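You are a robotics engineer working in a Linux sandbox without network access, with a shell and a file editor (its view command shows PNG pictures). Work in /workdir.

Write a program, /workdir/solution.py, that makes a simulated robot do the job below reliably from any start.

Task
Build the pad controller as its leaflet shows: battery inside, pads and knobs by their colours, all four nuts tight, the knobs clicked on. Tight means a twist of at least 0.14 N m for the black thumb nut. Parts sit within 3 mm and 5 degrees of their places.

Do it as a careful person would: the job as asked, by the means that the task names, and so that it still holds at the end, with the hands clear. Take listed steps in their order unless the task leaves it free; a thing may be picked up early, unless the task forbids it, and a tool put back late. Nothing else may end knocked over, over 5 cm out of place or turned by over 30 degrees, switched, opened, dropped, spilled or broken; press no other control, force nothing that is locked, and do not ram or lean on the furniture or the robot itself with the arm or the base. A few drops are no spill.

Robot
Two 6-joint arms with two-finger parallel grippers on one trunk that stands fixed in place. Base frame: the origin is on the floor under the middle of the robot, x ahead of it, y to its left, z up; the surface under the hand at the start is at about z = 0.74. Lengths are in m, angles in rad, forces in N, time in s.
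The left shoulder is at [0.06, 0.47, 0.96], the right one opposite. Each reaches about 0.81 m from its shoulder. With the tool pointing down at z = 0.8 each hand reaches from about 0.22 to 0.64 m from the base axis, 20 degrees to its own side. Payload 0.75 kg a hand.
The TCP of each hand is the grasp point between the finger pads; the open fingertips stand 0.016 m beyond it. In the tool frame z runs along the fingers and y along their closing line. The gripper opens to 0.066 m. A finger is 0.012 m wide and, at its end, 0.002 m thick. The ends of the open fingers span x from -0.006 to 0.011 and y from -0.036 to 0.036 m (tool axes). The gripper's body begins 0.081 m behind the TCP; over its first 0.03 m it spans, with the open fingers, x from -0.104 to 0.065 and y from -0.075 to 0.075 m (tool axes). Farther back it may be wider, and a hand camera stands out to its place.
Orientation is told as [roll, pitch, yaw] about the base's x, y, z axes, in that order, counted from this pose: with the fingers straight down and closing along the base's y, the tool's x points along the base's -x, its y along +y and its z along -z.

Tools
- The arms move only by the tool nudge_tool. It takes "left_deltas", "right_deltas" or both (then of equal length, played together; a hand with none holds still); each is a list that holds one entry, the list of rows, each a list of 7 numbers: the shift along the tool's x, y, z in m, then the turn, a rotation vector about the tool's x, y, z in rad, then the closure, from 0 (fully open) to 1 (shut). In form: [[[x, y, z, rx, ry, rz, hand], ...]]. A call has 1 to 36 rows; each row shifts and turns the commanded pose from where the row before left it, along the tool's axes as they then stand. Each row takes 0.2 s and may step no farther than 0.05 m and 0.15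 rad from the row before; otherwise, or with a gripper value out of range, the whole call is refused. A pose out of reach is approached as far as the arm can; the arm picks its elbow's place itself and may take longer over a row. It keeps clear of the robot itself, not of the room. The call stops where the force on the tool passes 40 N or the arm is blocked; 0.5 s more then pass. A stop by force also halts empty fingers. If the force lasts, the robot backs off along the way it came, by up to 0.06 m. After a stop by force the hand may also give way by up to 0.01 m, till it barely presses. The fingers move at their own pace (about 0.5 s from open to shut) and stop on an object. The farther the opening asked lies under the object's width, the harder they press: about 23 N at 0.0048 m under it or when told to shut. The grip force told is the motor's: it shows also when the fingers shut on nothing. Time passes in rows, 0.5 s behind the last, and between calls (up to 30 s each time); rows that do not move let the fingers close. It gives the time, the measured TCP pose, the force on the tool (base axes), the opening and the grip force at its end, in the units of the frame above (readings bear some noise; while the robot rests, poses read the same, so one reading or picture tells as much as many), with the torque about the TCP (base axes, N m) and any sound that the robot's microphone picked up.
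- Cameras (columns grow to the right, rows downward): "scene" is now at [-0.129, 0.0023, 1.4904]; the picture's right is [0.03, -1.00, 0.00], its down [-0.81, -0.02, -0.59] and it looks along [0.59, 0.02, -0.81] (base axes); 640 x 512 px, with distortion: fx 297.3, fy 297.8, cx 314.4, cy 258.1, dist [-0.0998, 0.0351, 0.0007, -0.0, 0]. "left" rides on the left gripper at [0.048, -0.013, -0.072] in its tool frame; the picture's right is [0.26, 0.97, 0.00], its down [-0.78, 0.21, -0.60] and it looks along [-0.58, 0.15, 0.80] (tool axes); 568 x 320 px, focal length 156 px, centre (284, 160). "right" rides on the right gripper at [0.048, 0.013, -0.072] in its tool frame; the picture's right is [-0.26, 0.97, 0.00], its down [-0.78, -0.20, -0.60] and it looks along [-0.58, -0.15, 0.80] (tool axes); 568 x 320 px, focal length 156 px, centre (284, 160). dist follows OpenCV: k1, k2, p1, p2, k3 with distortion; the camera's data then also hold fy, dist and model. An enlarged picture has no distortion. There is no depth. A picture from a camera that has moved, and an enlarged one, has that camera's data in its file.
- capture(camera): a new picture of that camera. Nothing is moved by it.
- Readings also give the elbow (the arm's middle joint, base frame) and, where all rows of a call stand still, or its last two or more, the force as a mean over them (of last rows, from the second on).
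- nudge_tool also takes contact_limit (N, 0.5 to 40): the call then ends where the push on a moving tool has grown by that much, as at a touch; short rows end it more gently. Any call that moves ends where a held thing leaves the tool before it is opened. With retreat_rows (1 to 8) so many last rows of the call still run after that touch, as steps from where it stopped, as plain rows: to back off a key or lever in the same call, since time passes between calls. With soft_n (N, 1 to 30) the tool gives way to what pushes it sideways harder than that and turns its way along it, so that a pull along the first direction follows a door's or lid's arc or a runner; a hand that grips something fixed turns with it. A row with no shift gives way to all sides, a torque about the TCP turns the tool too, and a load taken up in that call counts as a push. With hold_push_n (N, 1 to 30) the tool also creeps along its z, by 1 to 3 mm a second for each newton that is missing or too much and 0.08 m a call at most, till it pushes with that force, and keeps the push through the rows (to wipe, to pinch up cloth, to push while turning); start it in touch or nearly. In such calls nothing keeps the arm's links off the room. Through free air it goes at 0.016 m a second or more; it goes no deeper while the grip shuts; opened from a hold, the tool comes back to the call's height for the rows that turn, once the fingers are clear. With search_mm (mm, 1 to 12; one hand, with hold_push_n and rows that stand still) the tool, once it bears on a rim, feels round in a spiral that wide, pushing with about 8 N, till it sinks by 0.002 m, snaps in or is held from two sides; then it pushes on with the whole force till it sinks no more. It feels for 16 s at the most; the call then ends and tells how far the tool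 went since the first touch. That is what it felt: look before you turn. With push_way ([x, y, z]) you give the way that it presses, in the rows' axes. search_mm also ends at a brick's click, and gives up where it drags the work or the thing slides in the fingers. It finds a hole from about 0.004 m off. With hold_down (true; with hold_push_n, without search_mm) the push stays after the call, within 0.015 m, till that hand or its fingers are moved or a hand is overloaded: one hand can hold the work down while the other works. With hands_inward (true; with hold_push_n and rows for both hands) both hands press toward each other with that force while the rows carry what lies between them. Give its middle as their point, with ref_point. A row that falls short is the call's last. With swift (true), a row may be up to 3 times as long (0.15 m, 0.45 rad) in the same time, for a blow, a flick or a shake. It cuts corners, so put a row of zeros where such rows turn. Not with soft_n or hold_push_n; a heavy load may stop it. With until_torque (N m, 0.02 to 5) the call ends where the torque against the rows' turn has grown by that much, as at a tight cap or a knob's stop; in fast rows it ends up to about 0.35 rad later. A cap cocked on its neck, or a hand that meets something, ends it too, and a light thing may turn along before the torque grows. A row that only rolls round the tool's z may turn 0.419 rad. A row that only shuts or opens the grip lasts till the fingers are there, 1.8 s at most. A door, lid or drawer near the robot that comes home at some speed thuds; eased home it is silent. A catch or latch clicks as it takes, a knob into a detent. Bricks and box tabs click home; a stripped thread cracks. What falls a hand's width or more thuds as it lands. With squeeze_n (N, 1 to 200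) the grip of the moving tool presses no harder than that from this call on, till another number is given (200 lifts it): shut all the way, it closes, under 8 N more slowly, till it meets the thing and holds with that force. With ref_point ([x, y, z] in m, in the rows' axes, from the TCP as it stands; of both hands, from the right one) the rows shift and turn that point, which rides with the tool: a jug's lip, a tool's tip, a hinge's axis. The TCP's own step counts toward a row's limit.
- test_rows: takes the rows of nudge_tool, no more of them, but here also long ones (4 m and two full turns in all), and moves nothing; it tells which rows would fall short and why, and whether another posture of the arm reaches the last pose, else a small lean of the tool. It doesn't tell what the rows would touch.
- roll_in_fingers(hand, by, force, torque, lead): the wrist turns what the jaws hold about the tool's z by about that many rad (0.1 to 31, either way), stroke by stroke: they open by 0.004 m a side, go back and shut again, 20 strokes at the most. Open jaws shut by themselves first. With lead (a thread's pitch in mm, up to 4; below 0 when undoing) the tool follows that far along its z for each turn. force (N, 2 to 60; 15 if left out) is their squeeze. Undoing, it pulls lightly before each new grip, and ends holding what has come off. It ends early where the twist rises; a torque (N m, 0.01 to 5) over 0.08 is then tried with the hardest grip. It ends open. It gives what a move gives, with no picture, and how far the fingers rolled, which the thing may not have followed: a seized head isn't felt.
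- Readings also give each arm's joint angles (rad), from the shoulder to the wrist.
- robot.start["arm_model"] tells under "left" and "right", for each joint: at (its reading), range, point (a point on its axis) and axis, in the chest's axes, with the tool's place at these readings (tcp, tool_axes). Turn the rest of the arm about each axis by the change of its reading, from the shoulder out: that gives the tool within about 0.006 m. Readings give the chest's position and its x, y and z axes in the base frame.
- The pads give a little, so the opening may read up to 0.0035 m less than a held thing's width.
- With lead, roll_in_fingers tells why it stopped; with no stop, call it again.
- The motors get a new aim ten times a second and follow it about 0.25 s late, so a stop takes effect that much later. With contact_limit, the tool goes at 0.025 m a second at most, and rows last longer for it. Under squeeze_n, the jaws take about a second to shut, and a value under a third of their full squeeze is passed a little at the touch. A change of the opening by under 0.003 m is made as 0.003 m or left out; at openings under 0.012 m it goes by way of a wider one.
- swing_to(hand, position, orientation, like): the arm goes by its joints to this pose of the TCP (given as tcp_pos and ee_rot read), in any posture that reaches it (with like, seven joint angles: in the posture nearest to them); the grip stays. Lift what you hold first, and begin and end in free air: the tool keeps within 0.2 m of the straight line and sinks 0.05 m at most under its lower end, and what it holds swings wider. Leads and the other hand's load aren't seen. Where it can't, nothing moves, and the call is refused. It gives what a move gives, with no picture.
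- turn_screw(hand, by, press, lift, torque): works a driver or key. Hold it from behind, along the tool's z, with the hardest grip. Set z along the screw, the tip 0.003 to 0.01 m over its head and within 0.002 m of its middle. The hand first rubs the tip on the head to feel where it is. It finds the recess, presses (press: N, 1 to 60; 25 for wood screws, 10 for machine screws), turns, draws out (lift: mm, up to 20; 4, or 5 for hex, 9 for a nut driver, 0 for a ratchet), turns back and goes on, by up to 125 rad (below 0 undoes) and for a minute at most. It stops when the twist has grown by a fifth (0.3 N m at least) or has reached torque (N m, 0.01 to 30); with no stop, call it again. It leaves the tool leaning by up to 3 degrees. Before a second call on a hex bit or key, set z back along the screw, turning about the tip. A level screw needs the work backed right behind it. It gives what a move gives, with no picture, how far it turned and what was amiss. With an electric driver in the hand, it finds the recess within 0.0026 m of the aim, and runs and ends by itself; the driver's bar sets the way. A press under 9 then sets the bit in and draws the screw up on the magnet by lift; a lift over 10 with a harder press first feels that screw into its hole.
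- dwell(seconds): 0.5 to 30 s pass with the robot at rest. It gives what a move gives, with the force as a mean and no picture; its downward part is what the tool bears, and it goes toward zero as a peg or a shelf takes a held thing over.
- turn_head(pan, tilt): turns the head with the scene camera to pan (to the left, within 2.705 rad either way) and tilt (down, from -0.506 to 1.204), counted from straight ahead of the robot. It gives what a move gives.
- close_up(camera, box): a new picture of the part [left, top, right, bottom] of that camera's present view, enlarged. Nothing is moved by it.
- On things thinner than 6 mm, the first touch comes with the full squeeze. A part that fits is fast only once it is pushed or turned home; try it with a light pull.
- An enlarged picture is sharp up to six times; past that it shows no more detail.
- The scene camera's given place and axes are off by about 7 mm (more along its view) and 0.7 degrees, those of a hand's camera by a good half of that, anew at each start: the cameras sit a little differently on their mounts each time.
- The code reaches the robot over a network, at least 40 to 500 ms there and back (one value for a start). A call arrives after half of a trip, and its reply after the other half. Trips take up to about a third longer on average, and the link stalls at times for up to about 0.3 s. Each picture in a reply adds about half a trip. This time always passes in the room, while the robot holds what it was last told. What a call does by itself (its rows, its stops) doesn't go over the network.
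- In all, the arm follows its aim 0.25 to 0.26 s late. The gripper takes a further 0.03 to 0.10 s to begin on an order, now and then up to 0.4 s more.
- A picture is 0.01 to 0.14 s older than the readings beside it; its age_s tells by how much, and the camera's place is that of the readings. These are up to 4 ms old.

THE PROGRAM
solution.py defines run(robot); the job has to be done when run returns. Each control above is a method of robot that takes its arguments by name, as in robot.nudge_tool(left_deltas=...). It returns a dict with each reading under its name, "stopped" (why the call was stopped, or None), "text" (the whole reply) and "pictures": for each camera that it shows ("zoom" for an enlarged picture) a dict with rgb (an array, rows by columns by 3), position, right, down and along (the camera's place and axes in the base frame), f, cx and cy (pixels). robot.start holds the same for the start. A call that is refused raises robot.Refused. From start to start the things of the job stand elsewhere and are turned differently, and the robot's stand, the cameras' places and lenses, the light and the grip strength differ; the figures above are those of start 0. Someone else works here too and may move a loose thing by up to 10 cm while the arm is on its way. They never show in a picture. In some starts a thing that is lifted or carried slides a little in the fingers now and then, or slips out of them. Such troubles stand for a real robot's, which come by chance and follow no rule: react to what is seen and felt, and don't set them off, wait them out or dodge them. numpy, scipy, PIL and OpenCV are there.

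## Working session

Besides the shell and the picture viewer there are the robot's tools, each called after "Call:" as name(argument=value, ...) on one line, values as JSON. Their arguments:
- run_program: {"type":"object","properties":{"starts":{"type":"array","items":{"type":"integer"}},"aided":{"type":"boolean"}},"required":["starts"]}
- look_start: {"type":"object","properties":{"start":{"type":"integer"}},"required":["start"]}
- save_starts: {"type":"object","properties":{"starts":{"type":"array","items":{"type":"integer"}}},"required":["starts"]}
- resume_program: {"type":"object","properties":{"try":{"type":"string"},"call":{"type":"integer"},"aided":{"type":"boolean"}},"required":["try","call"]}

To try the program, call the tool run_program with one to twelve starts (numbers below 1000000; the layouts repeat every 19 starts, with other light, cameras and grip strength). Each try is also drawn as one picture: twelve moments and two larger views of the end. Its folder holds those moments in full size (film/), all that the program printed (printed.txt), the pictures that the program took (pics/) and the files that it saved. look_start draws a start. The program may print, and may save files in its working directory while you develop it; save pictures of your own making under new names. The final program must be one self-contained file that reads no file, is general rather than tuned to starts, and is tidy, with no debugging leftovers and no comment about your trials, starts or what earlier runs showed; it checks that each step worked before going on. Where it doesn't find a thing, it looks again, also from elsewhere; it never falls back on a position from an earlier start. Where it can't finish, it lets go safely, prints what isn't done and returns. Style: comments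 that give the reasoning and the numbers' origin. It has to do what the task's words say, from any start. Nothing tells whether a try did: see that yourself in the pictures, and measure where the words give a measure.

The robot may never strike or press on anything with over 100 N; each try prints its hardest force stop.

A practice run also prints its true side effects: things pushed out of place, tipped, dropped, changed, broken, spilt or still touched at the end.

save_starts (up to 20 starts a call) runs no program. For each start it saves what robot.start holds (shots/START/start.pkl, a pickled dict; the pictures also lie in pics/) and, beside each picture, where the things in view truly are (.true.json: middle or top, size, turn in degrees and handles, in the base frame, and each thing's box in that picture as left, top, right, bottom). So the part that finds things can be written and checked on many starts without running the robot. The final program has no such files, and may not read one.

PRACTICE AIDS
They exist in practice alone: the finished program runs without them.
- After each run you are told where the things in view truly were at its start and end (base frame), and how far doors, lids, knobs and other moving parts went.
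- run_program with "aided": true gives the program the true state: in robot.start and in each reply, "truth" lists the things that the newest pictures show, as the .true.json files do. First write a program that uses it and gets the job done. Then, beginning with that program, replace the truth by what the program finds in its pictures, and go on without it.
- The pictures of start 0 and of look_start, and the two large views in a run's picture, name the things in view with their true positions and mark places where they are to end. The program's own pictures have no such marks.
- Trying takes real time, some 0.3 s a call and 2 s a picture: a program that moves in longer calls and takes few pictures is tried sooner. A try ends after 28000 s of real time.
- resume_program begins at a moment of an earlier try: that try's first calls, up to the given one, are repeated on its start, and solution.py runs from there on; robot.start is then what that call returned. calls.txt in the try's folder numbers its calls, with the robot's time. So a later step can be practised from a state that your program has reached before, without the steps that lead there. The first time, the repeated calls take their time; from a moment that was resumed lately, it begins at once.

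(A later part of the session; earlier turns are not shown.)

```bash
cd /workdir && cat dev/src/60_arm.py
```

```text
# ---------------------------------------------------------------------------------------------
# An arm: where its tool truly is, how to get it somewhere despite soft joints, and its camera.
# ---------------------------------------------------------------------------------------------

# Links and joint ranges as robot.start['arm_model'] gives them; the upper arm is cranked.
UPPER_ARM, FOREARM, HAND, CRANK = 0.30585, 0.3, 0.1998, 0.19595
# The ranges are narrowed to leave room for corrections; a straight elbow could make none.
LOWEST = np.array([-1.9, -1.2, CRANK + 0.3, -1.4, 0.45, -2.85])
HIGHEST = np.array([1.9, 1.15, 2.8, 1.4, 2.1, 2.85])
STIFFNESS = np.array([200, 450, 400, 150, 110, 30])  # N m per rad, from pressing on the bench
DOWNWARD = np.diag([-1.0, 1, -1])
WIDEST = 0.066
TIP = np.array([4, 0, 16]) * MM  # the middle of the fingers' ends, which lies off the roll axis
HEEL = np.array([-104, 0, -81]) * MM  # where the gripper's body stands out most
DECK_FRONT, DECK_TOP = 0.21, 0.83  # the trunk that the arms stand on, with the distance the robot keeps from it


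class Trouble(Exception):
    """A step didn't go as planned. The job lets go, looks again and plans anew."""


def finger_shape(gap):
    """The fingers' last 40 mm, measured on the hand camera's pictures."""
    shape = Shape(0.8)
    for side in (-1, 1):
        shape.prism(rectangle(32.3, 15.6, 0.6, side * (gap / 2 / MM + 11.7)), -24, 16, 'black',
                    rectangle(10, 1.7, 4, side * (gap / 2 / MM + 0.8)), show='top side', crease=0.8)
    return shape


def hand_shape(gap):
    """The fingers at their full length, for what they hide."""
    shape = Shape()
    for side in (-1, 1):
        shape.prism(rectangle(52, 30, -2, side * (gap / 2 / MM + 21)), -59, 16,
                    top=rectangle(10, 1.7, 4, side * (gap / 2 / MM + 0.8)))
    return shape


class Arm:
    def __init__(self, robot, side):
        self.robot, self.side = robot, side
        self.shoulder, self.sign = SHOULDERS[side], 1 if side == 'right' else -1
        self.camera = Camera(robot, side, robot.start)
        # Joint zeros, bending at shoulder and elbow, the arm's base as the head sees it, camera mount.
        self.errors = Estimate(np.concatenate([
            np.array([0.9, 0.7, 0.7, 2, 2, 2, 0.4, 0.4]) * DEG, np.sqrt(np.diag(spread([12, 12, 5], 0.15))),
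            np.sqrt(np.diag(spread([3.5, 3.5, 7], 0.4)))]))
        self.closure = 0.0
        self.snaps = 0  # how many were heard
        self.read(robot.start)
        self.mount = inverse(self.forward(self.joints)) @ self.camera.start_pose
        self.aim = self.joints  # where the joints would be if nothing were in the way
        self.lean = np.zeros(6)  # -1 to 1: against which side of its friction each joint is driven
        self.command = self.command_for(self.aim)

    def read(self, reply):
        roll, pitch, yaw = reply[f'{self.side}_ee_rot']
        told = pose(rot_z(yaw) @ rot_y(pitch) @ rot_x(roll) @ DOWNWARD, reply[f'{self.side}_tcp_pos'])
        self.joints = self.backward(told)  # finer than the joint readings themselves
        self.gap = reply[f'{self.side}_finger_gap']
        self.force = np.array(reply[f'{self.side}_contact_force'])
        self.torque = np.array(reply[f'{self.side}_torque'])
        self.snaps += 'snap' in str(reply.get('heard'))
        return reply

    def forward(self, q):
        waist = rot_z(self.sign * q[0])
        forearm = waist @ rot_y(q[1] + q[2])
        hand = forearm @ rot_z(self.sign * q[3]) @ rot_y(q[4]) @ rot_z(self.sign * q[5])
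        return pose(hand, self.shoulder + UPPER_ARM * (waist @ rot_y(q[1] + CRANK))[:, 2]
                    + FOREARM * forearm[:, 2] + HAND * hand[:, 2])

    def backward(self, tools):
        """The elbow-up joints for any array of tool poses; out of reach, the elbow is all but straight."""
        along = tools[..., :3, 2]
        wrist = tools[..., :3, 3] - HAND * along - self.shoulder
        outward = unit(wrist * [1, 1, 0])
        cosine = (dot(wrist, wrist) - UPPER_ARM ** 2 - FOREARM ** 2) / (2 * UPPER_ARM * FOREARM)
        bend = np.arccos(np.clip(cosine, -1, 0.995))
        lift = (np.arctan2(dot(wrist, outward), wrist[..., 2])
                - np.arctan2(FOREARM * np.sin(bend), UPPER_ARM + FOREARM * np.cos(bend)))
        forearm = outward * np.sin(lift + bend)[..., None] + UP * np.cos(lift + bend)[..., None]
        sideways = cross(UP, outward)
        return np.stack([
            self.sign * np.arctan2(outward[..., 1], outward[..., 0]), lift - CRANK, bend + CRANK,
            self.sign * np.arctan2(dot(along, sideways), dot(along, cross(sideways, forearm))),
            np.arccos(np.clip(dot(along, forearm), -1, 1)),
            self.sign * np.arctan2(dot(tools[..., :3, 1], forearm), -dot(tools[..., :3, 0], forearm))], -1)

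    def misreading(self, q, errors):
        return errors[:6] + self.load(q) * [0, errors[6], errors[7], 0, 0, 0]

    @staticmethod
    def load(q):
        """The arm's own weight on shoulder and elbow, as shares of that at full stretch."""
        load = np.zeros_like(q)
        load[..., 2] = np.sin(q[..., 1] + q[..., 2])
        load[..., 1] = 0.52 * np.sin(q[..., 1] + CRANK) + 0.48 * load[..., 2]
        return load

    def base(self, errors):
        return moved(pose(at=self.shoulder), errors[8:14]) @ pose(at=-self.shoulder)

    def tool_at(self, q, errors=None):
        errors = self.errors.value if errors is None else errors
        return self.base(errors) @ self.forward(q + self.misreading(q, errors))

    def joints_for(self, tools):
        """The joint readings at which the tool truly has these poses."""
        q = self.backward(inverse(self.base(self.errors.value)) @ tools)
        return q - self.misreading(q - self.misreading(q, self.errors.value), self.errors.value)

    def room(self, tools):
        """How far (rad) the joints stay inside their ranges; below zero a pose is out of reach.

        The gripper's distance from the deck counts as well, with 0.2 rad for a centimetre.
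        """
        q = self.joints_for(tools)
        heel = tools[..., :3, :3] @ HEEL + tools[..., :3, 3]
        clear = np.maximum(heel[..., 0] - DECK_FRONT, heel[..., 2] - DECK_TOP)
        return np.minimum(np.minimum(q - LOWEST, HIGHEST - q).min(-1), 20 * clear)

    @property
    def tool(self):
        return self.tool_at(self.joints)

    @property
    def rolled(self):
        return self.sign * self.aim[5]

    def eye_in_hand(self, errors):
        return moved(self.mount, errors[14:])

    def eye(self, errors):
        return self.tool_at(self.joints, errors) @ self.eye_in_hand(errors)

    def view(self, points):
        return self.camera.view(self.eye(self.errors.value), points)

    @property
    def cover(self):
        return hand_shape(self.gap), self.tool, 0.7 * MM

    def command_for(self, q):
        """The pose to ask for so that the joints come to rest at q.

        Each joint sags under the arm's weight and trails by its friction; both were measured by
        driving the joints to and fro.
        """
        load = self.load(q)
        sag = load * [0, 0.025, 0.0077, 0, 0, 0]
        friction = np.abs(load) * [0, 0.018, 0.0075, 0, 0, 0] + [0.0027, 0, 0, 0.0025, 0.0033, 0.0023]
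        return self.forward(q - sag + self.lean * friction)

    def follow(self, path, learn=1.0):
        """Go through a list of joint readings, one each 0.2 s.

        The share `learn` of what the joints then fall short of is added to later moves. In touch
        with something that must be none, since it would only press harder.
        """
        rows = []
        for q in path:
            # A joint that isn't to move is left in the middle of its friction, where it stays put.
            self.lean, self.aim = np.clip(0.7 * self.lean + (q - self.aim) / 0.0008, -1, 1), q
            rows += self.rows_to_aim()
        self.send(rows)
        self.aim = self.aim + learn * (self.joints - self.aim)
        self.command = self.command_for(self.aim)

    def rows_to_aim(self):
        last, self.command = self.command, self.command_for(self.aim)
        whole = twist_between(last, self.command)
        pieces = 1 + int(max(norm(whole[:3]) / 0.049, norm(whole[3:]) / 0.149))  # a row's limits
        stops = [moved(last, whole * k / pieces) for k in range(pieces + 1)]
        return [twist_between(a, b).tolist() for a, b in zip(stops, stops[1:])]

    def send(self, rows):
        for first in range(0, len(rows), 36):
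            deltas = [[[*row, self.closure] for row in rows[first:first + 36]]]
            reply = self.read(self.robot.nudge_tool(**{f'{self.side}_deltas': deltas}))
            if reply['stopped']:  # the robot then takes the measured pose for its command
                self.aim, self.lean, self.command = self.joints, np.zeros(6), self.forward(self.joints)
                raise Trouble(f"the {self.side} arm {reply['stopped'].split(';')[0]}")

    def relax(self):
        """Stop pressing, and stay here."""
        self.aim, self.lean = self.joints, np.zeros(6)
        self.send(self.rows_to_aim())

    def roll(self, angle):
        """Turn the last joint alone, which may go faster than the others."""
        count = 1 + int(abs(angle) / 0.415)
        self.aim = self.aim + [0, 0, 0, 0, 0, self.sign * angle]
        self.command = self.command @ upright(0, 0, 0, angle)
        self.send([[0, 0, 0, 0, 0, float(angle) / count]] * count)

    def push(self, force):
        """Aim so far past where the joints are that their springs press straight down with this force."""
        rise = np.array([self.forward(self.joints + step)[2, 3] for step in 1e-5 * np.eye(6)])
        torques = -force * (rise - self.forward(self.joints)[2, 3]) / 1e-5
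        self.follow(np.linspace(self.aim, self.joints + torques / STIFFNESS, 4)[1:], learn=0)

    def line(self, a, b, speed=0.15):
        """Joints along a straight line between two tool poses, setting off and arriving gently."""
        qa, qb = self.joints_for(a), self.joints_for(b)
        count = 1 + int(max(norm(b[:3, 3] - a[:3, 3]) / (0.2 * speed), np.abs(qb - qa)[3:].max() / 0.1))
        share = np.arange(1, count + 1)[:, None] / count
        share = (share + share * share * (3 - 2 * share)) / 2
        tools = a + share[:, None] * (b - a)
        tools[:, :3, 2] = unit(tools[:, :3, 2])
        path = self.joints_for(tools)
        path[:, 5:] = qa[5] + share * (qb[5] - qa[5])  # the roll can't pass its stop
        return list(path)

    def move(self, *goals, speed=0.15, learn=1.0):
        stops = [self.tool_at(self.aim), *goals]
        self.follow([q for a, b in zip(stops, goals) for q in self.line(a, b, speed)], learn)

    def settle(self, goal, tolerance, points=(TIP,), least=1):
        """Go to a pose and correct until the tool's `points` are there; height matters less.

        Each move lands some 0.7 mm off by chance, so the corrections are averaged.
        """
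        for count in range(1, 8):
            self.move(goal, speed=0.06, learn=max(1 / count, 0.35) if least > 1 or count > 1 else 0.7)
            miss = norm((apply(self.tool, points) - apply(goal, points)) * [1, 1, 0.3]).max()
            if miss < tolerance and count >= least:
                break
        return miss

    def open_to(self, gap):
        """Takes effect with the next move."""
        self.closure = float(np.clip(1 - gap / WIDEST, 0, 1))

    def fingers_to(self, gap):
        self.open_to(gap)
        self.send([[0] * 6])

    def learn_fingers(self):
        """Find where the camera sits from where it sees the fingers.

        Their glossy inner faces can pass for background, so two openings have to agree.
        """
        noise, fits = spread(0.1, 0.4), []
        doubt = self.errors.doubt(self.eye_in_hand, pose()) + 4 * noise
        for gap in (0.055, 0.03, 0.042):
            self.fingers_to(gap)
            view = self.camera.view(self.eye_in_hand(self.errors.value), level(rectangle(0.04, gap + 0.045), TIP[2]))
            found = fit(view, finger_shape(self.gap), pose(), doubt, budget=20000, tries=12)
            if found.support > 0.8:
                for other in fits:
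                    if norm(apply(found.at, TIP) - apply(other.at, TIP)) < 0.9 * MM:
                        return all(self.errors.learn(self.eye_in_hand, pose(), one, noise) for one in (other, found))
                fits.append(found)
        return False

    def learn_joints(self, shape, at):
        """Find how the joints misread from how the camera sees a thing that the head has located."""
        view = self.view(apply(self.tool, WIDE_FRAME))
        noise = spread(0.6, 0.15)
        doubt = self.errors.doubt(self.eye, at) + 9 * noise
        found = fit(view, shape, at, doubt, [self.cover], 8000)
        for share in (0.25, 0.06):
            if found.support < 0.8:
                found = fit(view, shape, found.at, share * doubt, [self.cover], 8000)
        return found.support > 0.6 and self.errors.learn(self.eye, at, found, noise)


WIDE_FRAME = np.array([[50, -100, 20], [50, 100, 20], [-60, 0, 16]]) * MM  # all but the fingers' roots
```

```bash
cd /workdir && cat dev/exp/drops.py; for s in 38 40 41 42 52; do echo == $s; grep -E "TROUBLE|DROP" runs/028_start$s/trace.txt | cut -c1-170 | head -24; done
```

```text
# ---- experiment: open the hand at a random moment of some carries, to exercise the recovery
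import zlib
_rng=np.random.default_rng(zlib.crc32(os.path.basename(os.getcwd()).encode()))
_CHANCE=dict(case=0.25,board=0.4,plate=0.4,battery=0.3,pad=0.15,nut=0.2,knob=0.2); _count=collections.Counter()
_travel=Job.travel
def _dropping(job,arm,goal):
    part=job.load
    if not part or _count[part.kind.name]>=(1 if part.kind.large else 2) or _rng.random()>_CHANCE[part.kind.name]: return _travel(job,arm,goal)
    _count[part.kind.name]+=1
    def follow(path,learn=1.0):
        del arm.follow
        k=_rng.integers(1,len(path)); rows=[]; wide=float(np.clip(1-(arm.gap+0.012)/WIDEST,0,1))
        for i,q in enumerate(path[:k+2]):
            arm.lean,arm.aim=np.clip(0.7*arm.lean+(q-arm.aim)/0.0008,-1,1),q
            rows+=[[*r,1.0 if i<k else wide] for r in arm.rows_to_aim()]
        for a in range(0,len(rows),36):
            r=arm.read(arm.robot.nudge_tool(**{f'{arm.side}_deltas':[rows[a:a+36]]}))
            if r['stopped']: arm.aim,arm.lean,arm.command=arm.joints,np.zeros(6),arm.forward(arm.joints); break
        _log('DROP',part.kind,f'{k}/{len(path)}',_p(arm.tool@job.held))
        arm.send([[0]*6]); raise Trouble('dropped on purpose')
    arm.follow=follow
    return _travel(job,arm,goal)
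Job.travel=_dropping
_tighten=Job.tighten
Job.tighten=lambda job,slot:_tighten(job,slot) if slot is job.bench.slots[11] else None
== 38
 142    200   TROUBLE set_down the left arm stopped in row 25 (left hand): the held thing left the tool
 204    278   DROP case 27/49 (385.1 -298.8 134.4 y39.2 t16.4)
 205    279   TROUBLE set_down dropped on purpose
 355    467   DROP board 3/23 (470.4 234.1 65.2 y41.0 t2.1)
 356    468   TROUBLE mount dropped on purpose
 451    575   DROP yellow pad 16/23 (398.8 -27.3 51.3 y-68.6 t1.4)
 452    576   TROUBLE mount dropped on purpose
 673    835   DROP plate 29/33 (396.7 -27.9 69.1 y99.7 t0.3)
 674    837   TROUBLE mount dropped on purpose
 934   1132   DROP nut 2/12 (413.4 -283.8 64.1 y-89.1 t0.1)
 935   1133   TROUBLE mount dropped on purpose
 989   1195   DROP orange knob 2/11 (305.6 -208.6 67.6 y-88.6 t0.3)
 990   1196   TROUBLE mount dropped on purpose
1238   1696   TROUBLE sight the orange knob is not where it was
1382   2313   TROUBLE sight the orange knob is not where it was
== 40
 181    228   DROP case 5/26 (515.3 12.0 54.9 y81.6 t6.4)
 182    229   TROUBLE set_down dropped on purpose
 206    258   TROUBLE set_down the left arm stopped in row 4 (left hand): the held thing left the tool
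 291    355   DROP board 9/19 (414.0 128.4 65.6 y101.8 t2.5)
 292    356   TROUBLE mount dropped on purpose
 313    379   TROUBLE mount the left arm stopped in row 4 (left hand): the held thing left the tool
 458    528   DROP blue pad 11/14 (360.9 35.1 48.7 y100.2 t0.5)
 459    529   TROUBLE mount dropped on purpose
 867    984   DROP nut 4/13 (417.5 -238.9 62.8 y-104.6 t0.1)
 868    985   TROUBLE mount dropped on purpose
 886   1012   DROP nut 12/13 (340.3 -115.5 66.9 y-76.6 t0.4)
 887   1013   TROUBLE mount dropped on purpose
 907   1036   TROUBLE settle the right arm stopped in row 1 (right hand): the force on the tool passed its limit at 42 N (the readings are from after the stop)
 927   1061   TROUBLE pick the right arm stopped in row 1 (right hand): the force on the tool passed its limit at 43 N (the readings are from after the stop)
 949   1093   TROUBLE pick the right arm stopped in row 1 (right hand): the force on the tool passed its limit at 42 N (the readings are from after the stop)
 970   1123   TROUBLE pick the right arm stopped in row 1 (right hand): the force on the tool passed its limit at 46 N (the readings are from after the stop)
 991   1154   TROUBLE pick the right arm stopped in row 2 (right hand): the held thing left the tool
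== 41
  89    180     DROP nut 7/13 (472.9 -278.6 28.8 y-54.6 t0.2)
  90    181     TROUBLE set_down dropped on purpose
 109    219     DROP orange knob 3/7 (380.2 -219.8 11.4 y89.7 t0.1)
 110    220     TROUBLE set_down dropped on purpose
 129    259     DROP green pad 6/10 (441.5 359.4 27.7 y-60.0 t0.3)
 130    261     TROUBLE set_down dropped on purpose
 191    372     DROP black knob 5/10 (430.0 -209.4 28.8 y153.5 t0.3)
 192    374     TROUBLE set_down dropped on purpose
 292    547   DROP case 3/38 (447.4 181.3 54.5 y1.0 t1.6)
 293    548   TROUBLE set_down dropped on purpose
 313    582   DROP battery 14/20 (437.1 206.7 48.3 y-8.7 t0.6)
 314    584   TROUBLE mount dropped on purpose
 342    626   DROP battery 3/8 (439.6 200.2 27.5 y-4.9 t1.0)
 343    627   TROUBLE mount dropped on purpose
== 42
 229    379     DROP orange knob 3/16 (430.1 -217.6 28.0 y54.7 t0.4)
 230    380     TROUBLE set_down dropped on purpose
 296    477   DROP case 15/25 (443.3 0.7 57.3 y79.4 t0.3)
 297    479   TROUBLE set_down dropped on purpose
 345    551   DROP battery 10/20 (413.1 -157.9 49.2 y103.5 t0.3)
 346    552   TROUBLE mount dropped on purpose
 405    637   DROP board 12/17 (432.1 6.2 67.6 y89.9 t1.2)
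 406    638   TROUBLE mount dropped on purpose
 524    796 TROUBLE next_move no hand can get the green pad to its place
 533    805 TROUBLE next_move no hand can get the green pad to its place
 539    805 TROUBLE next_move no hand can get the green pad to its place
 545    805 TROUBLE next_move no hand can get the green pad to its place
 551    805 TROUBLE next_move no hand can get the green pad to its place
 557    805 TROUBLE next_move no hand can get the green pad to its place
 563    805 TROUBLE next_move no hand can get the green pad to its place
== 52
 463    676   DROP green pad 6/26 (289.6 276.1 48.9 y-51.1 t6.4)
 464    678   TROUBLE mount dropped on purpose
 502    737   TROUBLE sight the green pad is not where it was
 505    749   TROUBLE sight the green pad is not where it was
 507    755   TROUBLE sight the green pad is not where it was
 509    769   TROUBLE sight the green pad is not where it was
 512    782   TROUBLE sight the green pad is not where it was
 516    795   TROUBLE sight the green pad is not where it was
 519    806   TROUBLE sight the green pad is not where it was
 522    821   TROUBLE sight the green pad is not where it was
 524    826   TROUBLE sight the green pad is not where it was
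 527    841   TROUBLE sight the green pad is not where it was
 530    855   TROUBLE sight the green pad is not where it was
 533    868   TROUBLE sight the green pad is not where it was
 536    879   TROUBLE sight the green pad is not where it was
 538    882   TROUBLE sight the green pad is not where it was
 542    893   TROUBLE sight the green pad is not where it was
 546    909   TROUBLE sight the green pad is not where it was
 548    915   TROUBLE sight the green pad is not where it was
 550    930   TROUBLE sight the green pad is not where it was
 553    947   TROUBLE sight the green pad is not where it was
 557    956   TROUBLE sight the green pad is not where it was
 559    980   TROUBLE sight the green pad is not where it was
 561    986   TROUBLE sight the green pad is not where it was
```

```bash
cd /workdir && awk '$1>=868' runs/028_start40/trace.txt | grep -vE "inspect|fingers_to|find_large|survey|fit#" | cut -c1-200 | head -70; ls runs/028_start40 | head -20; ls runs/028_start40/film
```

```text
 868    985   TROUBLE mount dropped on purpose
 868    985 > let_go 
 870    988   > look_round 
 876    994       identify . . nut arr(3,) = nut(455.8 -302.3 0.0 y0.0 t0.0)   
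 877    994 STEP 14 slot nut [-86.  58.]
 877    994 next_move nut(455.8 -302.3 0.0 y0.0 t0.0) (340.8 -115.9 40.3 y103.5 t0.0) True = move right c0.1 lean0 at[-4.  0.  5.] gy0 ->(340.8 -115.9 40.3 y-76.5 t0.0) True   
 877    994 > pick nut(455.8 -302.3 0.0 y0.0 t0.0) move right c0.1 lean0 at[-4.  0.  5.] gy0 ->(340.8 -115.9 40.3 y-76.5 t0.0)
 879   1004   sight right nut(455.8 -302.3 0.0 y-120.0 t0.0) = None (456.2 -301.7 1.0 y-120.0 t0.0) true-est [-1.2  1.7 -1.5] y38.0 t0  
 880   1004   settle (456.2 -301.7 38.0 y-120.0 t0.0) 1.80 = 0.68   
 881   1005   settle (456.2 -301.7 26.0 y-120.0 t0.0) 1.20 = 1.15   
 885   1008   sight_load right = None held tip-in-part [-3.9  0.   5.2] up-in-tool [-0.1  0.2] gap 19.4 true-est [-1.3  1.5 -1.2] y39.0 t0  
 885   1008 > mount right slot nut [-86.  58.] (-86.0 58.0 -701.1 y180.0 t0.0)
 886   1012   DROP nut 12/13 (340.3 -115.5 66.9 y-76.6 t0.4)
 887   1013   TROUBLE mount dropped on purpose
 887   1013 > let_go 
 889   1015   > look_round 
 895   1021 STEP 14 slot nut [-86.  58.]
 895   1021 > hunt nut
 896   1021   identify . . nut arr(3,) = nut/21(306.8 -156.9 -0.0 y24.2 t0.0)   
 898   1027   sight right nut/21(306.8 -156.9 -0.0 y24.2 t0.0) = None (306.1 -158.0 -0.2 y23.4 t0.1) true-est [-1.1  3.  -0.2] y113.0 t90  
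 898   1027 by_way_of nut/21(306.1 -158.0 -0.2 y23.4 t0.1) (312.0 -275.4 5.9 y150.0 t72.0) False = move right c15.8 lean20 at[-1.4  0.   8.1] gy0 ->(320.0 -260.0 0.0 y120.0 t0.0)   
 898   1027 next_move nut/21(306.1 -158.0 -0.2 y23.4 t0.1) (312.0 -275.4 5.9 y150.0 t72.0) False = move right c15.8 lean20 at[-1.4  0.   8.1] gy0 ->(320.0 -260.0 0.0 y120.0 t0.0) False   
 898   1027 > pick nut/21(306.1 -158.0 -0.2 y23.4 t0.1) move right c15.8 lean20 at[-1.4  0.   8.1] gy0 ->(320.0 -260.0 0.0 y120.0 t0.0)
 900   1030   sight right nut/21(306.1 -158.0 -0.2 y23.4 t0.1) = None (306.1 -157.4 -0.3 y23.6 t0.0) true-est [-1.1  2.4 -0.1] y113.0 t90  
 901   1032   settle (313.3 -154.3 37.5 y23.6 t20.0) 1.80 = 0.88   
 907   1036   !! nudge_tool stopped in row 1 (right hand): the force on the tool passed its limit at 42 N (the readings are from after the stop); the commanded pose is now the measured one {}
 907   1036   TROUBLE settle the right arm stopped in row 1 (right hand): the force on the tool passed its limit at 42 N (the readings are from after the stop)
 907   1036 > let_go 
 909   1039   > look_round 
 915   1042 STEP 14 slot nut [-86.  58.]
 915   1042 by_way_of nut/21(306.1 -157.4 -0.3 y23.6 t0.0) (312.0 -275.4 5.9 y150.0 t72.0) False = move right c15.1 lean-10 at[0.7 0.  7.2] gy0 ->(320.0 -260.0 0.0 y150.0 t0.0)   
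 915   1042 next_move nut/21(306.1 -157.4 -0.3 y23.6 t0.0) (312.0 -275.4 5.9 y150.0 t72.0) False = move right c16.3 lean-36 at[-2.4  0.   9.3] gy180 ->(312.0 -275.4 5.9 y150.0 t72.0) True   
 915   1042 > pick nut/21(306.1 -157.4 -0.3 y23.6 t0.0) move right c16.3 lean-36 at[-2.4  0.   9.3] gy180 ->(312.0 -275.4 5.9 y150.0 t72.0)
 918   1054   sight right nut/21(306.1 -157.4 -0.3 y23.6 t0.0) = None (307.2 -156.9 -0.4 y23.1 t0.0) true-est [-2.2  1.9  0.1] y113.0 t90  
 919   1055   settle (310.7 -155.4 40.2 y-156.9 t36.0) 1.80 = 0.34   
 926   1060   settle (310.7 -155.4 28.2 y-156.9 t36.0) 1.20 = 2.10  [7 calls] 
 927   1061   !! nudge_tool stopped in row 1 (right hand): the force on the tool passed its limit at 43 N (the readings are from after the stop); the commanded pose is now the measured one {}
 927   1061   TROUBLE pick the right arm stopped in row 1 (right hand): the force on the tool passed its limit at 43 N (the readings are from after the stop)
 927   1061 > let_go 
 929   1064   > look_round 
 936   1073 STEP 14 slot nut [-86.  58.]
 936   1073 by_way_of nut/21(307.2 -156.9 -0.4 y23.1 t0.0) (312.0 -275.4 5.9 y150.0 t72.0) False = move right c15.7 lean0 at[0.  0.  6.4] gy0 ->(420.0 -220.0 0.0 y120.0 t0.0)   
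 936   1073 next_move nut/21(307.2 -156.9 -0.4 y23.1 t0.0) (312.0 -275.4 5.9 y150.0 t72.0) False = move right c16.4 lean-36 at[-2.4  0.   9.3] gy180 ->(312.0 -275.4 5.9 y150.0 t72.0) True   
 936   1073 > pick nut/21(307.2 -156.9 -0.4 y23.1 t0.0) move right c16.4 lean-36 at[-2.4  0.   9.3] gy180 ->(312.0 -275.4 5.9 y150.0 t72.0)
 939   1084   sight right nut/21(307.2 -156.9 -0.4 y23.1 t0.0) = None (307.5 -156.9 -0.6 y24.0 t0.0) true-est [-2.5  1.9  0.2] y113.0 t90  
 941   1086   settle (310.9 -155.3 40.0 y-156.0 t36.0) 1.80 = 0.18  [2 calls] 
 948   1092   settle (310.9 -155.3 28.0 y-156.0 t36.0) 1.20 = 2.28  [7 calls] 
 949   1093   !! nudge_tool stopped in row 1 (right hand): the force on the tool passed its limit at 42 N (the readings are from after the stop); the commanded pose is now the measured one {}
 949   1093   TROUBLE pick the right arm stopped in row 1 (right hand): the force on the tool passed its limit at 42 N (the readings are from after the stop)
 949   1093 > let_go 
 951   1095   > look_round 
 958   1104 STEP 14 slot nut [-86.  58.]
 958   1104 by_way_of nut/21(307.5 -156.9 -0.6 y24.0 t0.0) (312.0 -275.4 5.9 y150.0 t72.0) False = move right c15.3 lean-10 at[0.7 0.  7.2] gy0 ->(320.0 -260.0 0.0 y150.0 t0.0)   
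 958   1104 next_move nut/21(307.5 -156.9 -0.6 y24.0 t0.0) (312.0 -275.4 5.9 y150.0 t72.0) False = move right c16.6 lean-36 at[-2.4  0.   9.3] gy180 ->(312.0 -275.4 5.9 y150.0 t72.0) True   
 958   1104 > pick nut/21(307.5 -156.9 -0.6 y24.0 t0.0) move right c16.6 lean-36 at[-2.4  0.   9.3] gy180 ->(312.0 -275.4 5.9 y150.0 t72.0)
 961   1116   sight right nut/21(307.5 -156.9 -0.6 y24.0 t0.0) = None (307.3 -157.1 -0.4 y24.2 t0.0) true-est [-2.3  2.   0. ] y113.0 t90  
 962   1117   settle (310.7 -155.5 40.2 y-155.8 t36.0) 1.80 = 0.87   
 969   1122   settle (310.7 -155.5 28.2 y-155.8 t36.0) 1.20 = 2.05  [7 calls] 
 970   1123   !! nudge_tool stopped in row 1 (right hand): the force on the tool passed its limit at 46 N (the readings are from after the stop); the commanded pose is now the measured one {}
 970   1123   TROUBLE pick the right arm stopped in row 1 (right hand): the force on the tool passed its limit at 46 N (the readings are from after the stop)
 970   1123 > let_go 
 972   1125   > look_round 
 979   1135 STEP 14 slot nut [-86.  58.]
 979   1135 by_way_of nut/21(307.3 -157.1 -0.4 y24.2 t0.0) (312.0 -275.4 5.9 y150.0 t72.0) False = move right c15.1 lean-10 at[0.7 0.  7.2] gy0 ->(320.0 -260.0 0.0 y150.0 t0.0)   
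 979   1135 next_move nut/21(307.3 -157.1 -0.4 y24.2 t0.0) (312.0 -275.4 5.9 y150.0 t72.0) False = move right c16.4 lean-36 at[-2.4  0.   9.3] gy180 ->(312.0 -275.4 5.9 y150.0 t72.0) True   
 979   1135 > pick nut/21(307.3 -157.1 -0.4 y24.2 t0.0) move right c16.4 lean-36 at[-2.4  0.   9.3] gy180 ->(312.0 -275.4 5.9 y150.0 t72.0)
 982   1146   sight right nut/21(307.3 -157.1 -0.4 y24.2 t0.0) = None (307.3 -157.0 -0.5 y24.4 t0.0) true-est [-2.3  2.   0.1] y113.0 t90  
 983   1147   settle (310.7 -155.4 40.1 y-155.6 t36.0) 1.80 = 0.39   
 988   1151   settle (310.7 -155.4 28.1 y-155.6 t36.0) 1.20 = 1.15  [5 calls] 
 991   1154   !! nudge_tool stopped in row 2 (right hand): the held thing left the tool; the commanded pose is now the measured one {}
calls.txt
film
film.png
fits.pkl
log.pkl
pics
printed.txt
solution.py
state_0060_slot0.pkl
state_0190_slot0.pkl
state_0215_slot0.pkl
state_0280_slot1.pkl
state_0302_slot1.pkl
state_0323_slot1.pkl
state_0367_slot2.pkl
state_0392_slot3.pkl
state_0422_slot4.pkl
state_0449_slot5.pkl
state_0468_slot5.pkl
state_0500_slot6.pkl
00_0s.png
01_37s.png
02_81s.png
03_121s.png
04_178s.png
05_266s.png
06_370s.png
07_520s.png
08_728s.png
09_850s.png
10_994s.png
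11_1168s.png
```

```bash
cd /workdir && ls runs/028_start40/pics | tail -30 | tr '\n' ' '; cat dev/show.py
```

```text
949_zoom.json 949_zoom.png 951_zoom.json 951_zoom.png 953_zoom.json 953_zoom.png 964_zoom.json 964_zoom.png 965_zoom.json 965_zoom.png 966_zoom.json 966_zoom.png 967_zoom.json 967_zoom.png 968_zoom.json 968_zoom.png 972_zoom.json 972_zoom.png 986_zoom.json 986_zoom.png 987_zoom.json 987_zoom.png 988_zoom.json 988_zoom.png 989_zoom.json 989_zoom.png 990_zoom.json 990_zoom.png 993_zoom.json 993_zoom.png """show.py rundir cols width pic# ... : pictures with the fitted edges (green good, red poor) -> /tmp/a.png ; 'N-' = without overlay"""
import sys,pickle; sys.path.insert(0,'/workdir/dev')
from tools import *
def files(d): return sorted([f for f in glob.glob(d+'/pics/*.png') if not os.path.basename(f).startswith('000')],key=lambda f:int(os.path.basename(f).split('_')[0]))
def fits(d):
    out=[]
    with open(d+'/fits.pkl','rb') as f:
        while True:
            try: out.append(pickle.load(f))
            except Exception: return out
def shown(d,a):
    fs=files(d); k=int(a.rstrip('-')); n=sum(1 for x in load(d) if x[3]['pictures'])
    im=cv2.imread(fs[k-1+len(fs)-n]); im=cv2.resize(np.uint8((im/255)**.7*255),None,fx=2,fy=2,interpolation=cv2.INTER_CUBIC)
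    F={ (f[1],round(float(len(f[3]))/150)):f for f in fits(d) if f[0]==k}.values()
    if not a.endswith('-'):
        for f in F:
            for p in f[3]: cv2.circle(im,tuple(int(x) for x in np.round(((p+.5)*2-.5)*16)),20,(255,0,255) if f[2]>.6 else (0,0,255),-1,cv2.LINE_AA,4)
    cv2.putText(im,f'{d.split("start")[-1]} #{k} '+' '.join(f'{f[2]:.2f}' for f in F),(8,36),0,1.2,(255,255,0),2); return im
if __name__=='__main__':
    d=sys.argv[1]; ims=[]
    for a in sys.argv[4:]:
        if '/' in a: d=a
        else: ims.append(shown(d,a))
    sheet(ims,int(sys.argv[2]),w=int(sys.argv[3]))
```

```bash
cd /workdir && awk '$1>=895 && $1<=920' runs/028_start40/trace.txt | grep -E "fit#" | cut -c1-60 | awk '{print $1,$3,$4}' | uniq | tr '\n' ';'
```

```text
895 fit#258 inspect;898 fit#260 sight;900 fit#261 sight;914 fit#265 find_large;915 fit#266 inspect;918 fit#267 sight;
```

```bash
cd /workdir && python dev/show.py runs/028_start40 2 700 258- 260 261 267
```

```text
(no output)
```

View /tmp/a.png

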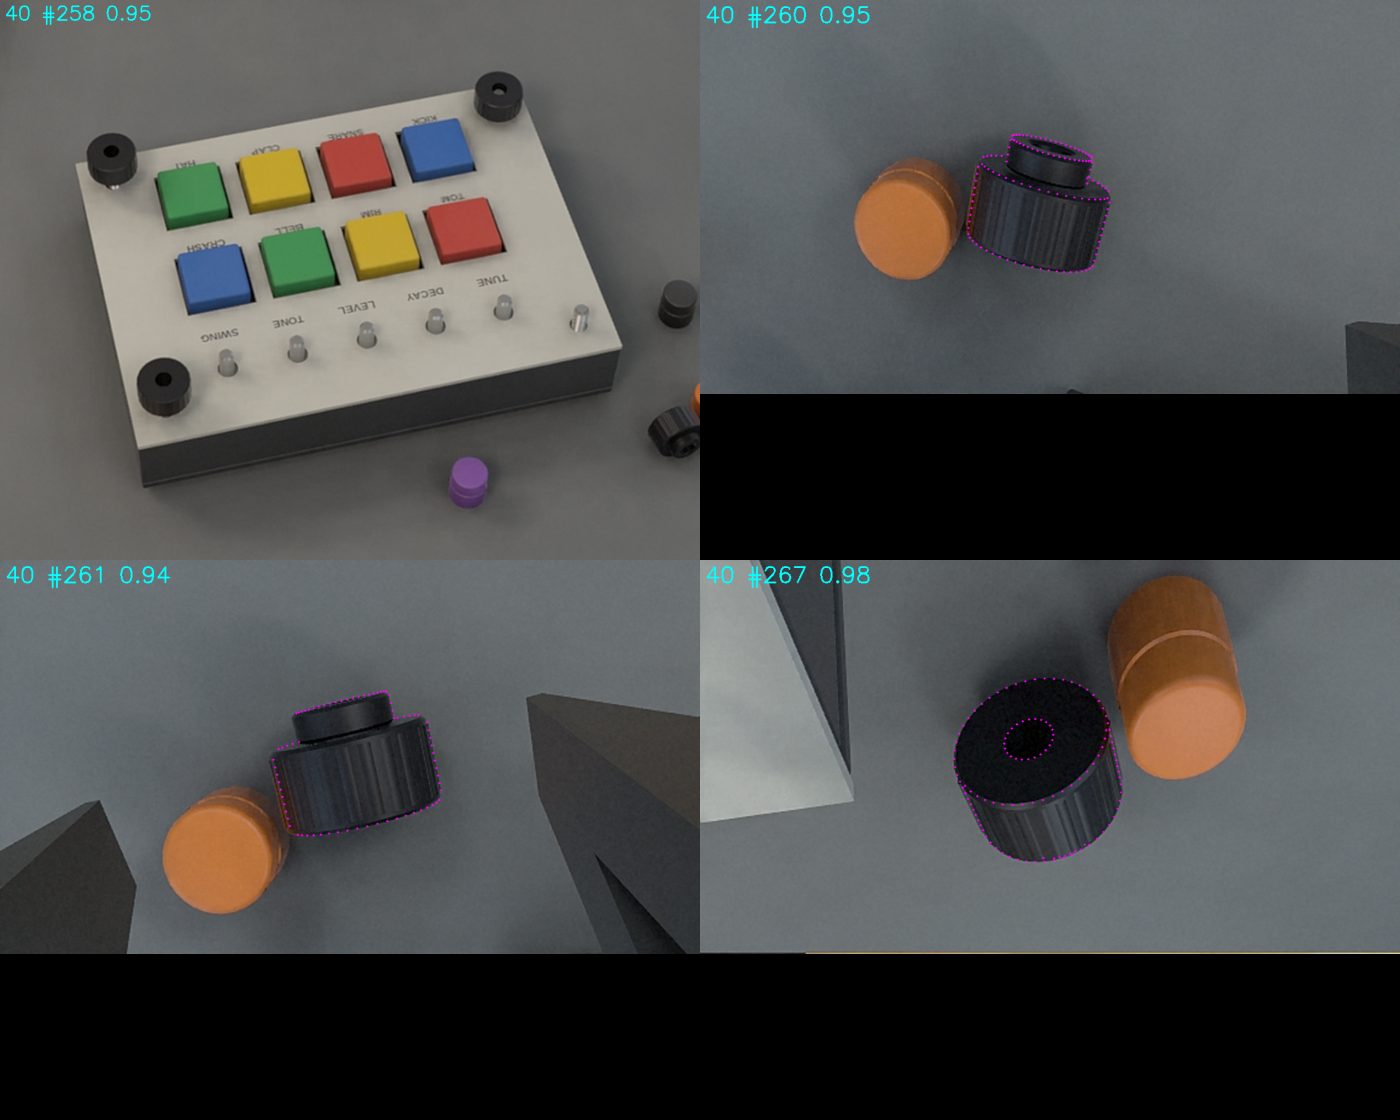

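```bash
cd /workdir && awk '$1>=440' runs/028_start52/trace.txt | grep -vE "inspect|fingers_to|find_large|survey|fit#|identify.*None|settle" | cut -c1-190 | head -44
```

```text
 440    647   > seat left (349.5 51.2 54.4 y89.3 t9.4) 3.00
 445    652     lower left (349.5 51.2 54.4 y89.3 t9.4) = -0.50 F[-0.3  0.9  7.7] tool(349.3 51.6 53.9 y89.4 t9.3) [5 calls] 
 450    657   sight left case(367.8 7.1 1.8 y179.5 t0.5) = None (367.5 7.8 0.3 y179.5 t0.4) true-est [-3.4  1.2 -0.9] y-180.0 t0  
 451    657   is_seated left yellow pad(349.8 49.8 30.5 y89.6 t0.7) (349.7 50.0 29.7 y89.5 t0.4) = True (349.7 50.1 29.8 y89.6 t0.3) true-est [-2.7  1.9 -0.3] y-90.0 t0  
 451    657 STEP 9 slot green pad [ 54. -42.]
 451    657 next_move green pad(285.2 340.2 0.0 y78.4 t0.0) (313.7 50.3 29.5 y179.5 t0.4) True = move left c0.6 lean10 at[-0.7  0.   5.9] gy0 ->(313.7 50.3 29.5 y179.5 t0.4) True   
 451    657 > pick green pad(285.2 340.2 0.0 y78.4 t0.0) move left c0.6 lean10 at[-0.7  0.   5.9] gy0 ->(313.7 50.3 29.5 y179.5 t0.4)
 453    664   sight left green pad(285.2 340.2 0.0 y-11.6 t0.0) = None (284.5 339.5 2.1 y-11.6 t0.1) true-est [-3.5  1.5 -2.6] y79.0 t0  
 462    674   sight_load left = None held tip-in-part [-0.3  0.2  5.7] up-in-tool [10.1 -0.1] gap 24.1 true-est [-2.7  1.6 -2.3] y79.0 t0  
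 462    674 > mount left slot green pad [ 54. -42.] (54.0 -42.0 -710.4 y0.0 t0.0)
 463    676   DROP green pad 6/26 (289.6 276.1 48.9 y-51.1 t6.4)
 464    678   TROUBLE mount dropped on purpose
 464    678 > let_go 
 466    681   > look_round 
 473    684       identify . . green pad arr(3,) = green pad/15(272.5 315.3 0.0 y10.7 t0.0)   
 474    684 STEP 9 slot green pad [ 54. -42.]
 474    684 next_move green pad/15(272.5 315.3 0.0 y10.7 t0.0) (343.6 306.2 12.3 y60.0 t72.0) False = move left c1.6 lean36 at[-2.4  0.   6.4] gy0 ->(343.6 306.2 12.3 y60.0 t72.0) True   
 474    684 > pick green pad/15(272.5 315.3 0.0 y10.7 t0.0) move left c1.6 lean36 at[-2.4  0.   6.4] gy0 ->(343.6 306.2 12.3 y60.0 t72.0)
 476    692   sight left green pad/15(272.5 315.3 0.0 y10.7 t0.0) = None (271.2 314.9 0.7 y10.9 t0.0)   
 482    698   sight_load left = None held tip-in-part [-1.6 -0.3  7.7] up-in-tool [32.5  1.6] gap 24.1 true-est [-1.6  1.   2.7] y11.0 t180  
 482    698 > set_down left (343.6 306.2 12.3 y60.0 t72.0)
 484    705   sight_load left = None held tip-in-part [-1.5 -0.3  7.7] up-in-tool [32.4  1.6] gap 24.1 true-est [-4.2 -0.8 -0. ] y61.0 t105  
 488    709   lower left (336.7 292.9 28.1 y61.3 t39.6) = -0.84 F[-2.8  2.8  6.7] tool(336.5 292.1 27.2 y61.4 t40.1) [3 calls] 
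 492    714 > look_round 
 499    721 > hunt green pad
 500    721   identify . . green pad arr(3,) = green pad(439.2 61.4 28.9 y0.2 t4.3)   [1.3 cpu]
 502    737   TROUBLE sight the green pad is not where it was
 502    737   identify . . green pad arr(3,) = green pad(438.7 -45.9 28.7 y1.0 t2.5)   [1.3 cpu]
 505    749   TROUBLE sight the green pad is not where it was
 505    749   identify . . green pad arr(3,) = green pad/26(404.2 -51.9 30.0 y88.3 t5.1)   [1.3 cpu]
 507    755   TROUBLE sight the green pad is not where it was
 507    755   identify . . green pad arr(3,) = green pad(438.1 -45.9 29.4 y0.3 t2.4)   [1.3 cpu]
 509    769   TROUBLE sight the green pad is not where it was
 509    769   identify . . green pad arr(3,) = green pad(439.1 61.4 28.8 y0.4 t4.1)   [1.3 cpu]
 512    782   TROUBLE sight the green pad is not where it was
 512    782   identify . . green pad arr(3,) = green pad(340.4 5.9 42.1 y89.6 t1.0)   [1.4 cpu]
 514    788   sight left green pad(340.4 5.9 42.1 y89.6 t1.0) = None (348.7 6.2 32.3 y89.3 t1.7) true-est [-2.5  0.7 -2.8] y180.0 t0  
 514    788   identify . . green pad arr(3,) = green pad/26(402.0 27.5 33.2 y92.5 t7.2)   [1.4 cpu]
 516    795   TROUBLE sight the green pad is not where it was
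 516    795   identify . . green pad arr(3,) = green pad/26(413.4 -52.3 28.7 y89.3 t11.3)   [1.4 cpu]
 519    806   TROUBLE sight the green pad is not where it was
 519    806   identify . . green pad arr(3,) = green pad/26(309.4 28.3 29.4 y87.4 t1.9)   [1.6 cpu]
 522    821   TROUBLE sight the green pad is not where it was
 522    821   identify . . green pad arr(3,) = green pad/26(384.0 28.0 29.5 y-92.4 t4.2)   [1.4 cpu]
```

```bash
cd /workdir && awk '$1>=492 && $1<=500' runs/028_start52/trace.txt | cut -c1-260 | head -30; awk '$1>=522' runs/028_start52/trace.txt | grep -vE "inspect|fingers_to|find_large|survey|fit#|identify|settle|not where it was|lower|sight" | cut -c1-190 | head -44
```

```text
 492    714   fingers_to 66.00 = None gap 66.0 tool(337.5 291.3 68.1 y61.7 t40.7)  
 492    714 > look_round 
 493    721   > survey 
 497    721       fit#140 find_large s0.87 L2438 d[ 0.   0.1 -0.1 -0.  -0.  -0. ]
 497    721       fit#140 find_large s0.87 L2438 d[-0. -0.  0.  0.  0.  0.]
 498    721       fit#141 find_large s0.84 L1979 d[ 0.2  0.   0.2  0.1 -0.  -0. ]
 498    721       fit#141 find_large s0.84 L1979 d[ 0.  0.  0.  0. -0. -0.]
 499    721       fit#142 inspect s0.97 L121 d[-0.6 -0.3  1.2 -0.9 -1.  -1.4]
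 499    721       fit#142 inspect s0.90 L98 d[-0.  -0.1  0.5  0.4 -0.9 -1.1]
 499    721       fit#142 inspect s0.94 L98 d[ 0.5  0.2  0.1  0.4  0.7 -0.5]
 499    721       fit#142 inspect s1.00 L98 d[ 0.2 -0.5 -0.1  0.1  0.9  0.3]
 499    721       fit#142 inspect s0.92 L98 d[ 0.3  0.2  0.1  1.3 -0.8 -0.1]
 499    721       fit#142 inspect s0.88 L98 d[ 0.7 -0.3  0.4 -0.9 -0.7 -0.1]
 499    721       fit#142 inspect s0.91 L100 d[ 0.8 -0.3  0.2 -0.9 -1.1  0.5]
 499    721   survey  = None case(366.3 7.9 1.1 y179.7 t0.1); plate(577.7 -262.1 19.3 y-86.7 t0.1); orange knob(384.7 -239.9 -0.0 y-0.0 t0.0); orange knob(314.5 -233.6 -0.0 y-0.0 t0.0); nut(440.8 -238.7 -0.0 y0.0 t0.0); nut(423.8 -340.3 -0.1 y-0.0 t0.0); nut(4
 499    721 > hunt green pad
 500    721   identify . . green pad arr(3,) = None   [1.5 cpu]
 500    721   identify . . green pad arr(3,) = None   
 500    721   identify . . green pad arr(3,) = None   
 500    721   identify . . green pad arr(3,) = None   [1.5 cpu]
 500    721   identify . . green pad arr(3,) = None   [1.4 cpu]
 500    721   identify . . green pad arr(3,) = green pad(439.2 61.4 28.9 y0.2 t4.3)   [1.3 cpu]
 606   1156 by_way_of green pad(445.4 62.1 29.3 y90.1 t2.1) (312.6 50.2 30.8 y179.7 t0.1) True = move left c7.0 lean0 at[0. 0. 5.] gy0 ->(380.0 140.0 0.0 y180.0 t0.0)   
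 606   1156 next_move green pad(445.4 62.1 29.3 y90.1 t2.1) (312.6 50.2 30.8 y179.7 t0.1) True = move left c6.8 lean0 at[0. 0. 5.] gy0 ->(312.6 50.2 30.8 y179.7 t0.1) True   
 606   1156 > pick green pad(445.4 62.1 29.3 y90.1 t2.1) move left c6.8 lean0 at[0. 0. 5.] gy0 ->(312.6 50.2 30.8 y179.7 t0.1)
 608   1162 > let_go 
 610   1166   > look_round 
 618   1175 STEP 9 slot green pad [ 54. -42.]
 618   1175 > hunt green pad
 651   1309 next_move green pad(346.5 7.8 51.7 y89.1 t2.6) (312.1 50.1 31.3 y179.7 t0.1) True = move left c0.2 lean0 at[0. 0. 5.] gy0 ->(312.1 50.1 31.3 y179.7 t0.1) True   
 651   1309 > pick green pad(346.5 7.8 51.7 y89.1 t2.6) move left c0.2 lean0 at[0. 0. 5.] gy0 ->(312.1 50.1 31.3 y179.7 t0.1)
 660   1323 > mount left slot green pad [ 54. -42.] (54.0 -42.0 -710.4 y0.0 t0.0)
 666   1330   > seat left (307.9 51.9 53.7 y178.9 t2.5) 3.00
 677   1340   is_seated left green pad(313.0 51.6 31.7 y179.8 t0.3) (313.1 52.1 30.4 y179.6 t0.2) = True (313.2 52.5 30.5 y178.7 t0.2) true-est [-4.1  0.6 -1. ] y179.0 t0  
 677   1340 > look_round 
 685   1350 STEP 10 slot plate [0. 0.]
 685   1350 next_move plate(577.6 -262.0 19.4 y-86.7 t0.1) (364.9 9.5 38.4 y179.7 t0.2) True = move right c0.9 lean0 at[ 0.  2. -2.] gy90 ->(364.9 9.5 38.4 y179.7 t0.2) True   
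 687   1361 > pick plate(577.6 -262.0 19.4 y-86.7 t0.1) move right c0.9 lean0 at[ 0.  2. -2.] gy90 ->(364.9 9.5 38.4 y179.7 t0.2)
 698   1378 > mount right slot plate [0. 0.] (0.0 -0.0 -703.1 y0.0 t0.0)
 700   1384   check_unmoved right case(365.2 9.8 1.9 y179.7 t0.3) = None   
 708   1393   > seat right (365.2 2.4 62.3 y-90.3 t0.5) 2.50
 718   1404   is_seated right plate(365.1 9.2 46.3 y179.6 t0.2) (365.2 10.0 38.8 y179.7 t0.3) = True (367.6 9.5 38.8 y179.6 t0.2) true-est [-2.6  1.5 -1.8] y180.0 t0  
 718   1404 > look_round 
 724   1411 STEP 4 slot green pad [18.  2.]
 727   1419 TROUBLE is_seated the green pad is not at its place
 727   1419 > let_go 
 729   1422   > look_round 
 735   1427 STEP 4 slot green pad [18.  2.]
 735   1427 > hunt green pad
 761   1481 by_way_of green pad/26(337.5 295.2 1.0 y61.3 t0.1) (380.0 232.3 7.1 y90.0 t72.0) False = move left c14.9 lean10 at[ 0.7 -0.   9.8] gy180 ->(380.0 240.0 0.0 y-150.0 t0.0)   
 761   1481 next_move green pad/26(337.5 295.2 1.0 y61.3 t0.1) (380.0 232.3 7.1 y90.0 t72.0) False = move left c14.6 lean-36 at[-2.4  0.  11.8] gy180 ->(380.0 232.3 7.1 y90.0 t72.0) True   
 761   1481 > pick green pad/26(337.5 295.2 1.0 y61.3 t0.1) move left c14.6 lean-36 at[-2.4  0.  11.8] gy180 ->(380.0 232.3 7.1 y90.0 t72.0)
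 772   1498 > set_down left (380.0 232.3 7.1 y90.0 t72.0)
 773   1502   DROP green pad 14/24 (371.7 246.8 43.6 y69.6 t57.7)
 774   1504   TROUBLE set_down dropped on purpose
 774   1504 > let_go 
 776   1507   > look_round 
 783   1512 STEP 4 slot green pad [18.  2.]
 783   1512 next_move green pad/15(317.6 267.6 0.0 y45.6 t0.0) (343.6 266.2 12.3 y60.0 t72.0) False = move left c1.5 lean-36 at[2.4 0.  6.4] gy0 ->(343.6 266.2 12.3 y-120.0 t72.0) True   
 783   1512 > pick green pad/15(317.6 267.6 0.0 y45.6 t0.0) move left c1.5 lean-36 at[2.4 0.  6.4] gy0 ->(343.6 266.2 12.3 y-120.0 t72.0)
 791   1529 > set_down left (343.6 266.2 12.3 y-120.0 t72.0)
 801   1544 > look_round 
 807   1550 > hunt green pad
 820   1580 by_way_of green pad/26(337.9 256.4 0.8 y59.3 t0.1) (367.7 180.0 7.1 y180.0 t72.0) False = move left c15.1 lean10 at[ 0.7 -0.   9.8] gy180 ->(360.0 180.0 0.0 y60.0 t0.0)   
 820   1580 next_move green pad/26(337.9 256.4 0.8 y59.3 t0.1) (367.7 180.0 7.1 y180.0 t72.0) False = move left c15.1 lean36 at[-2.4  0.  11.8] gy0 ->(367.7 180.0 7.1 y180.0 t72.0) True   
 820   1580 > pick green pad/26(337.9 256.4 0.8 y59.3 t0.1) move left c15.1 lean36 at[-2.4  0.  11.8] gy0 ->(367.7 180.0 7.1 y180.0 t72.0)
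```

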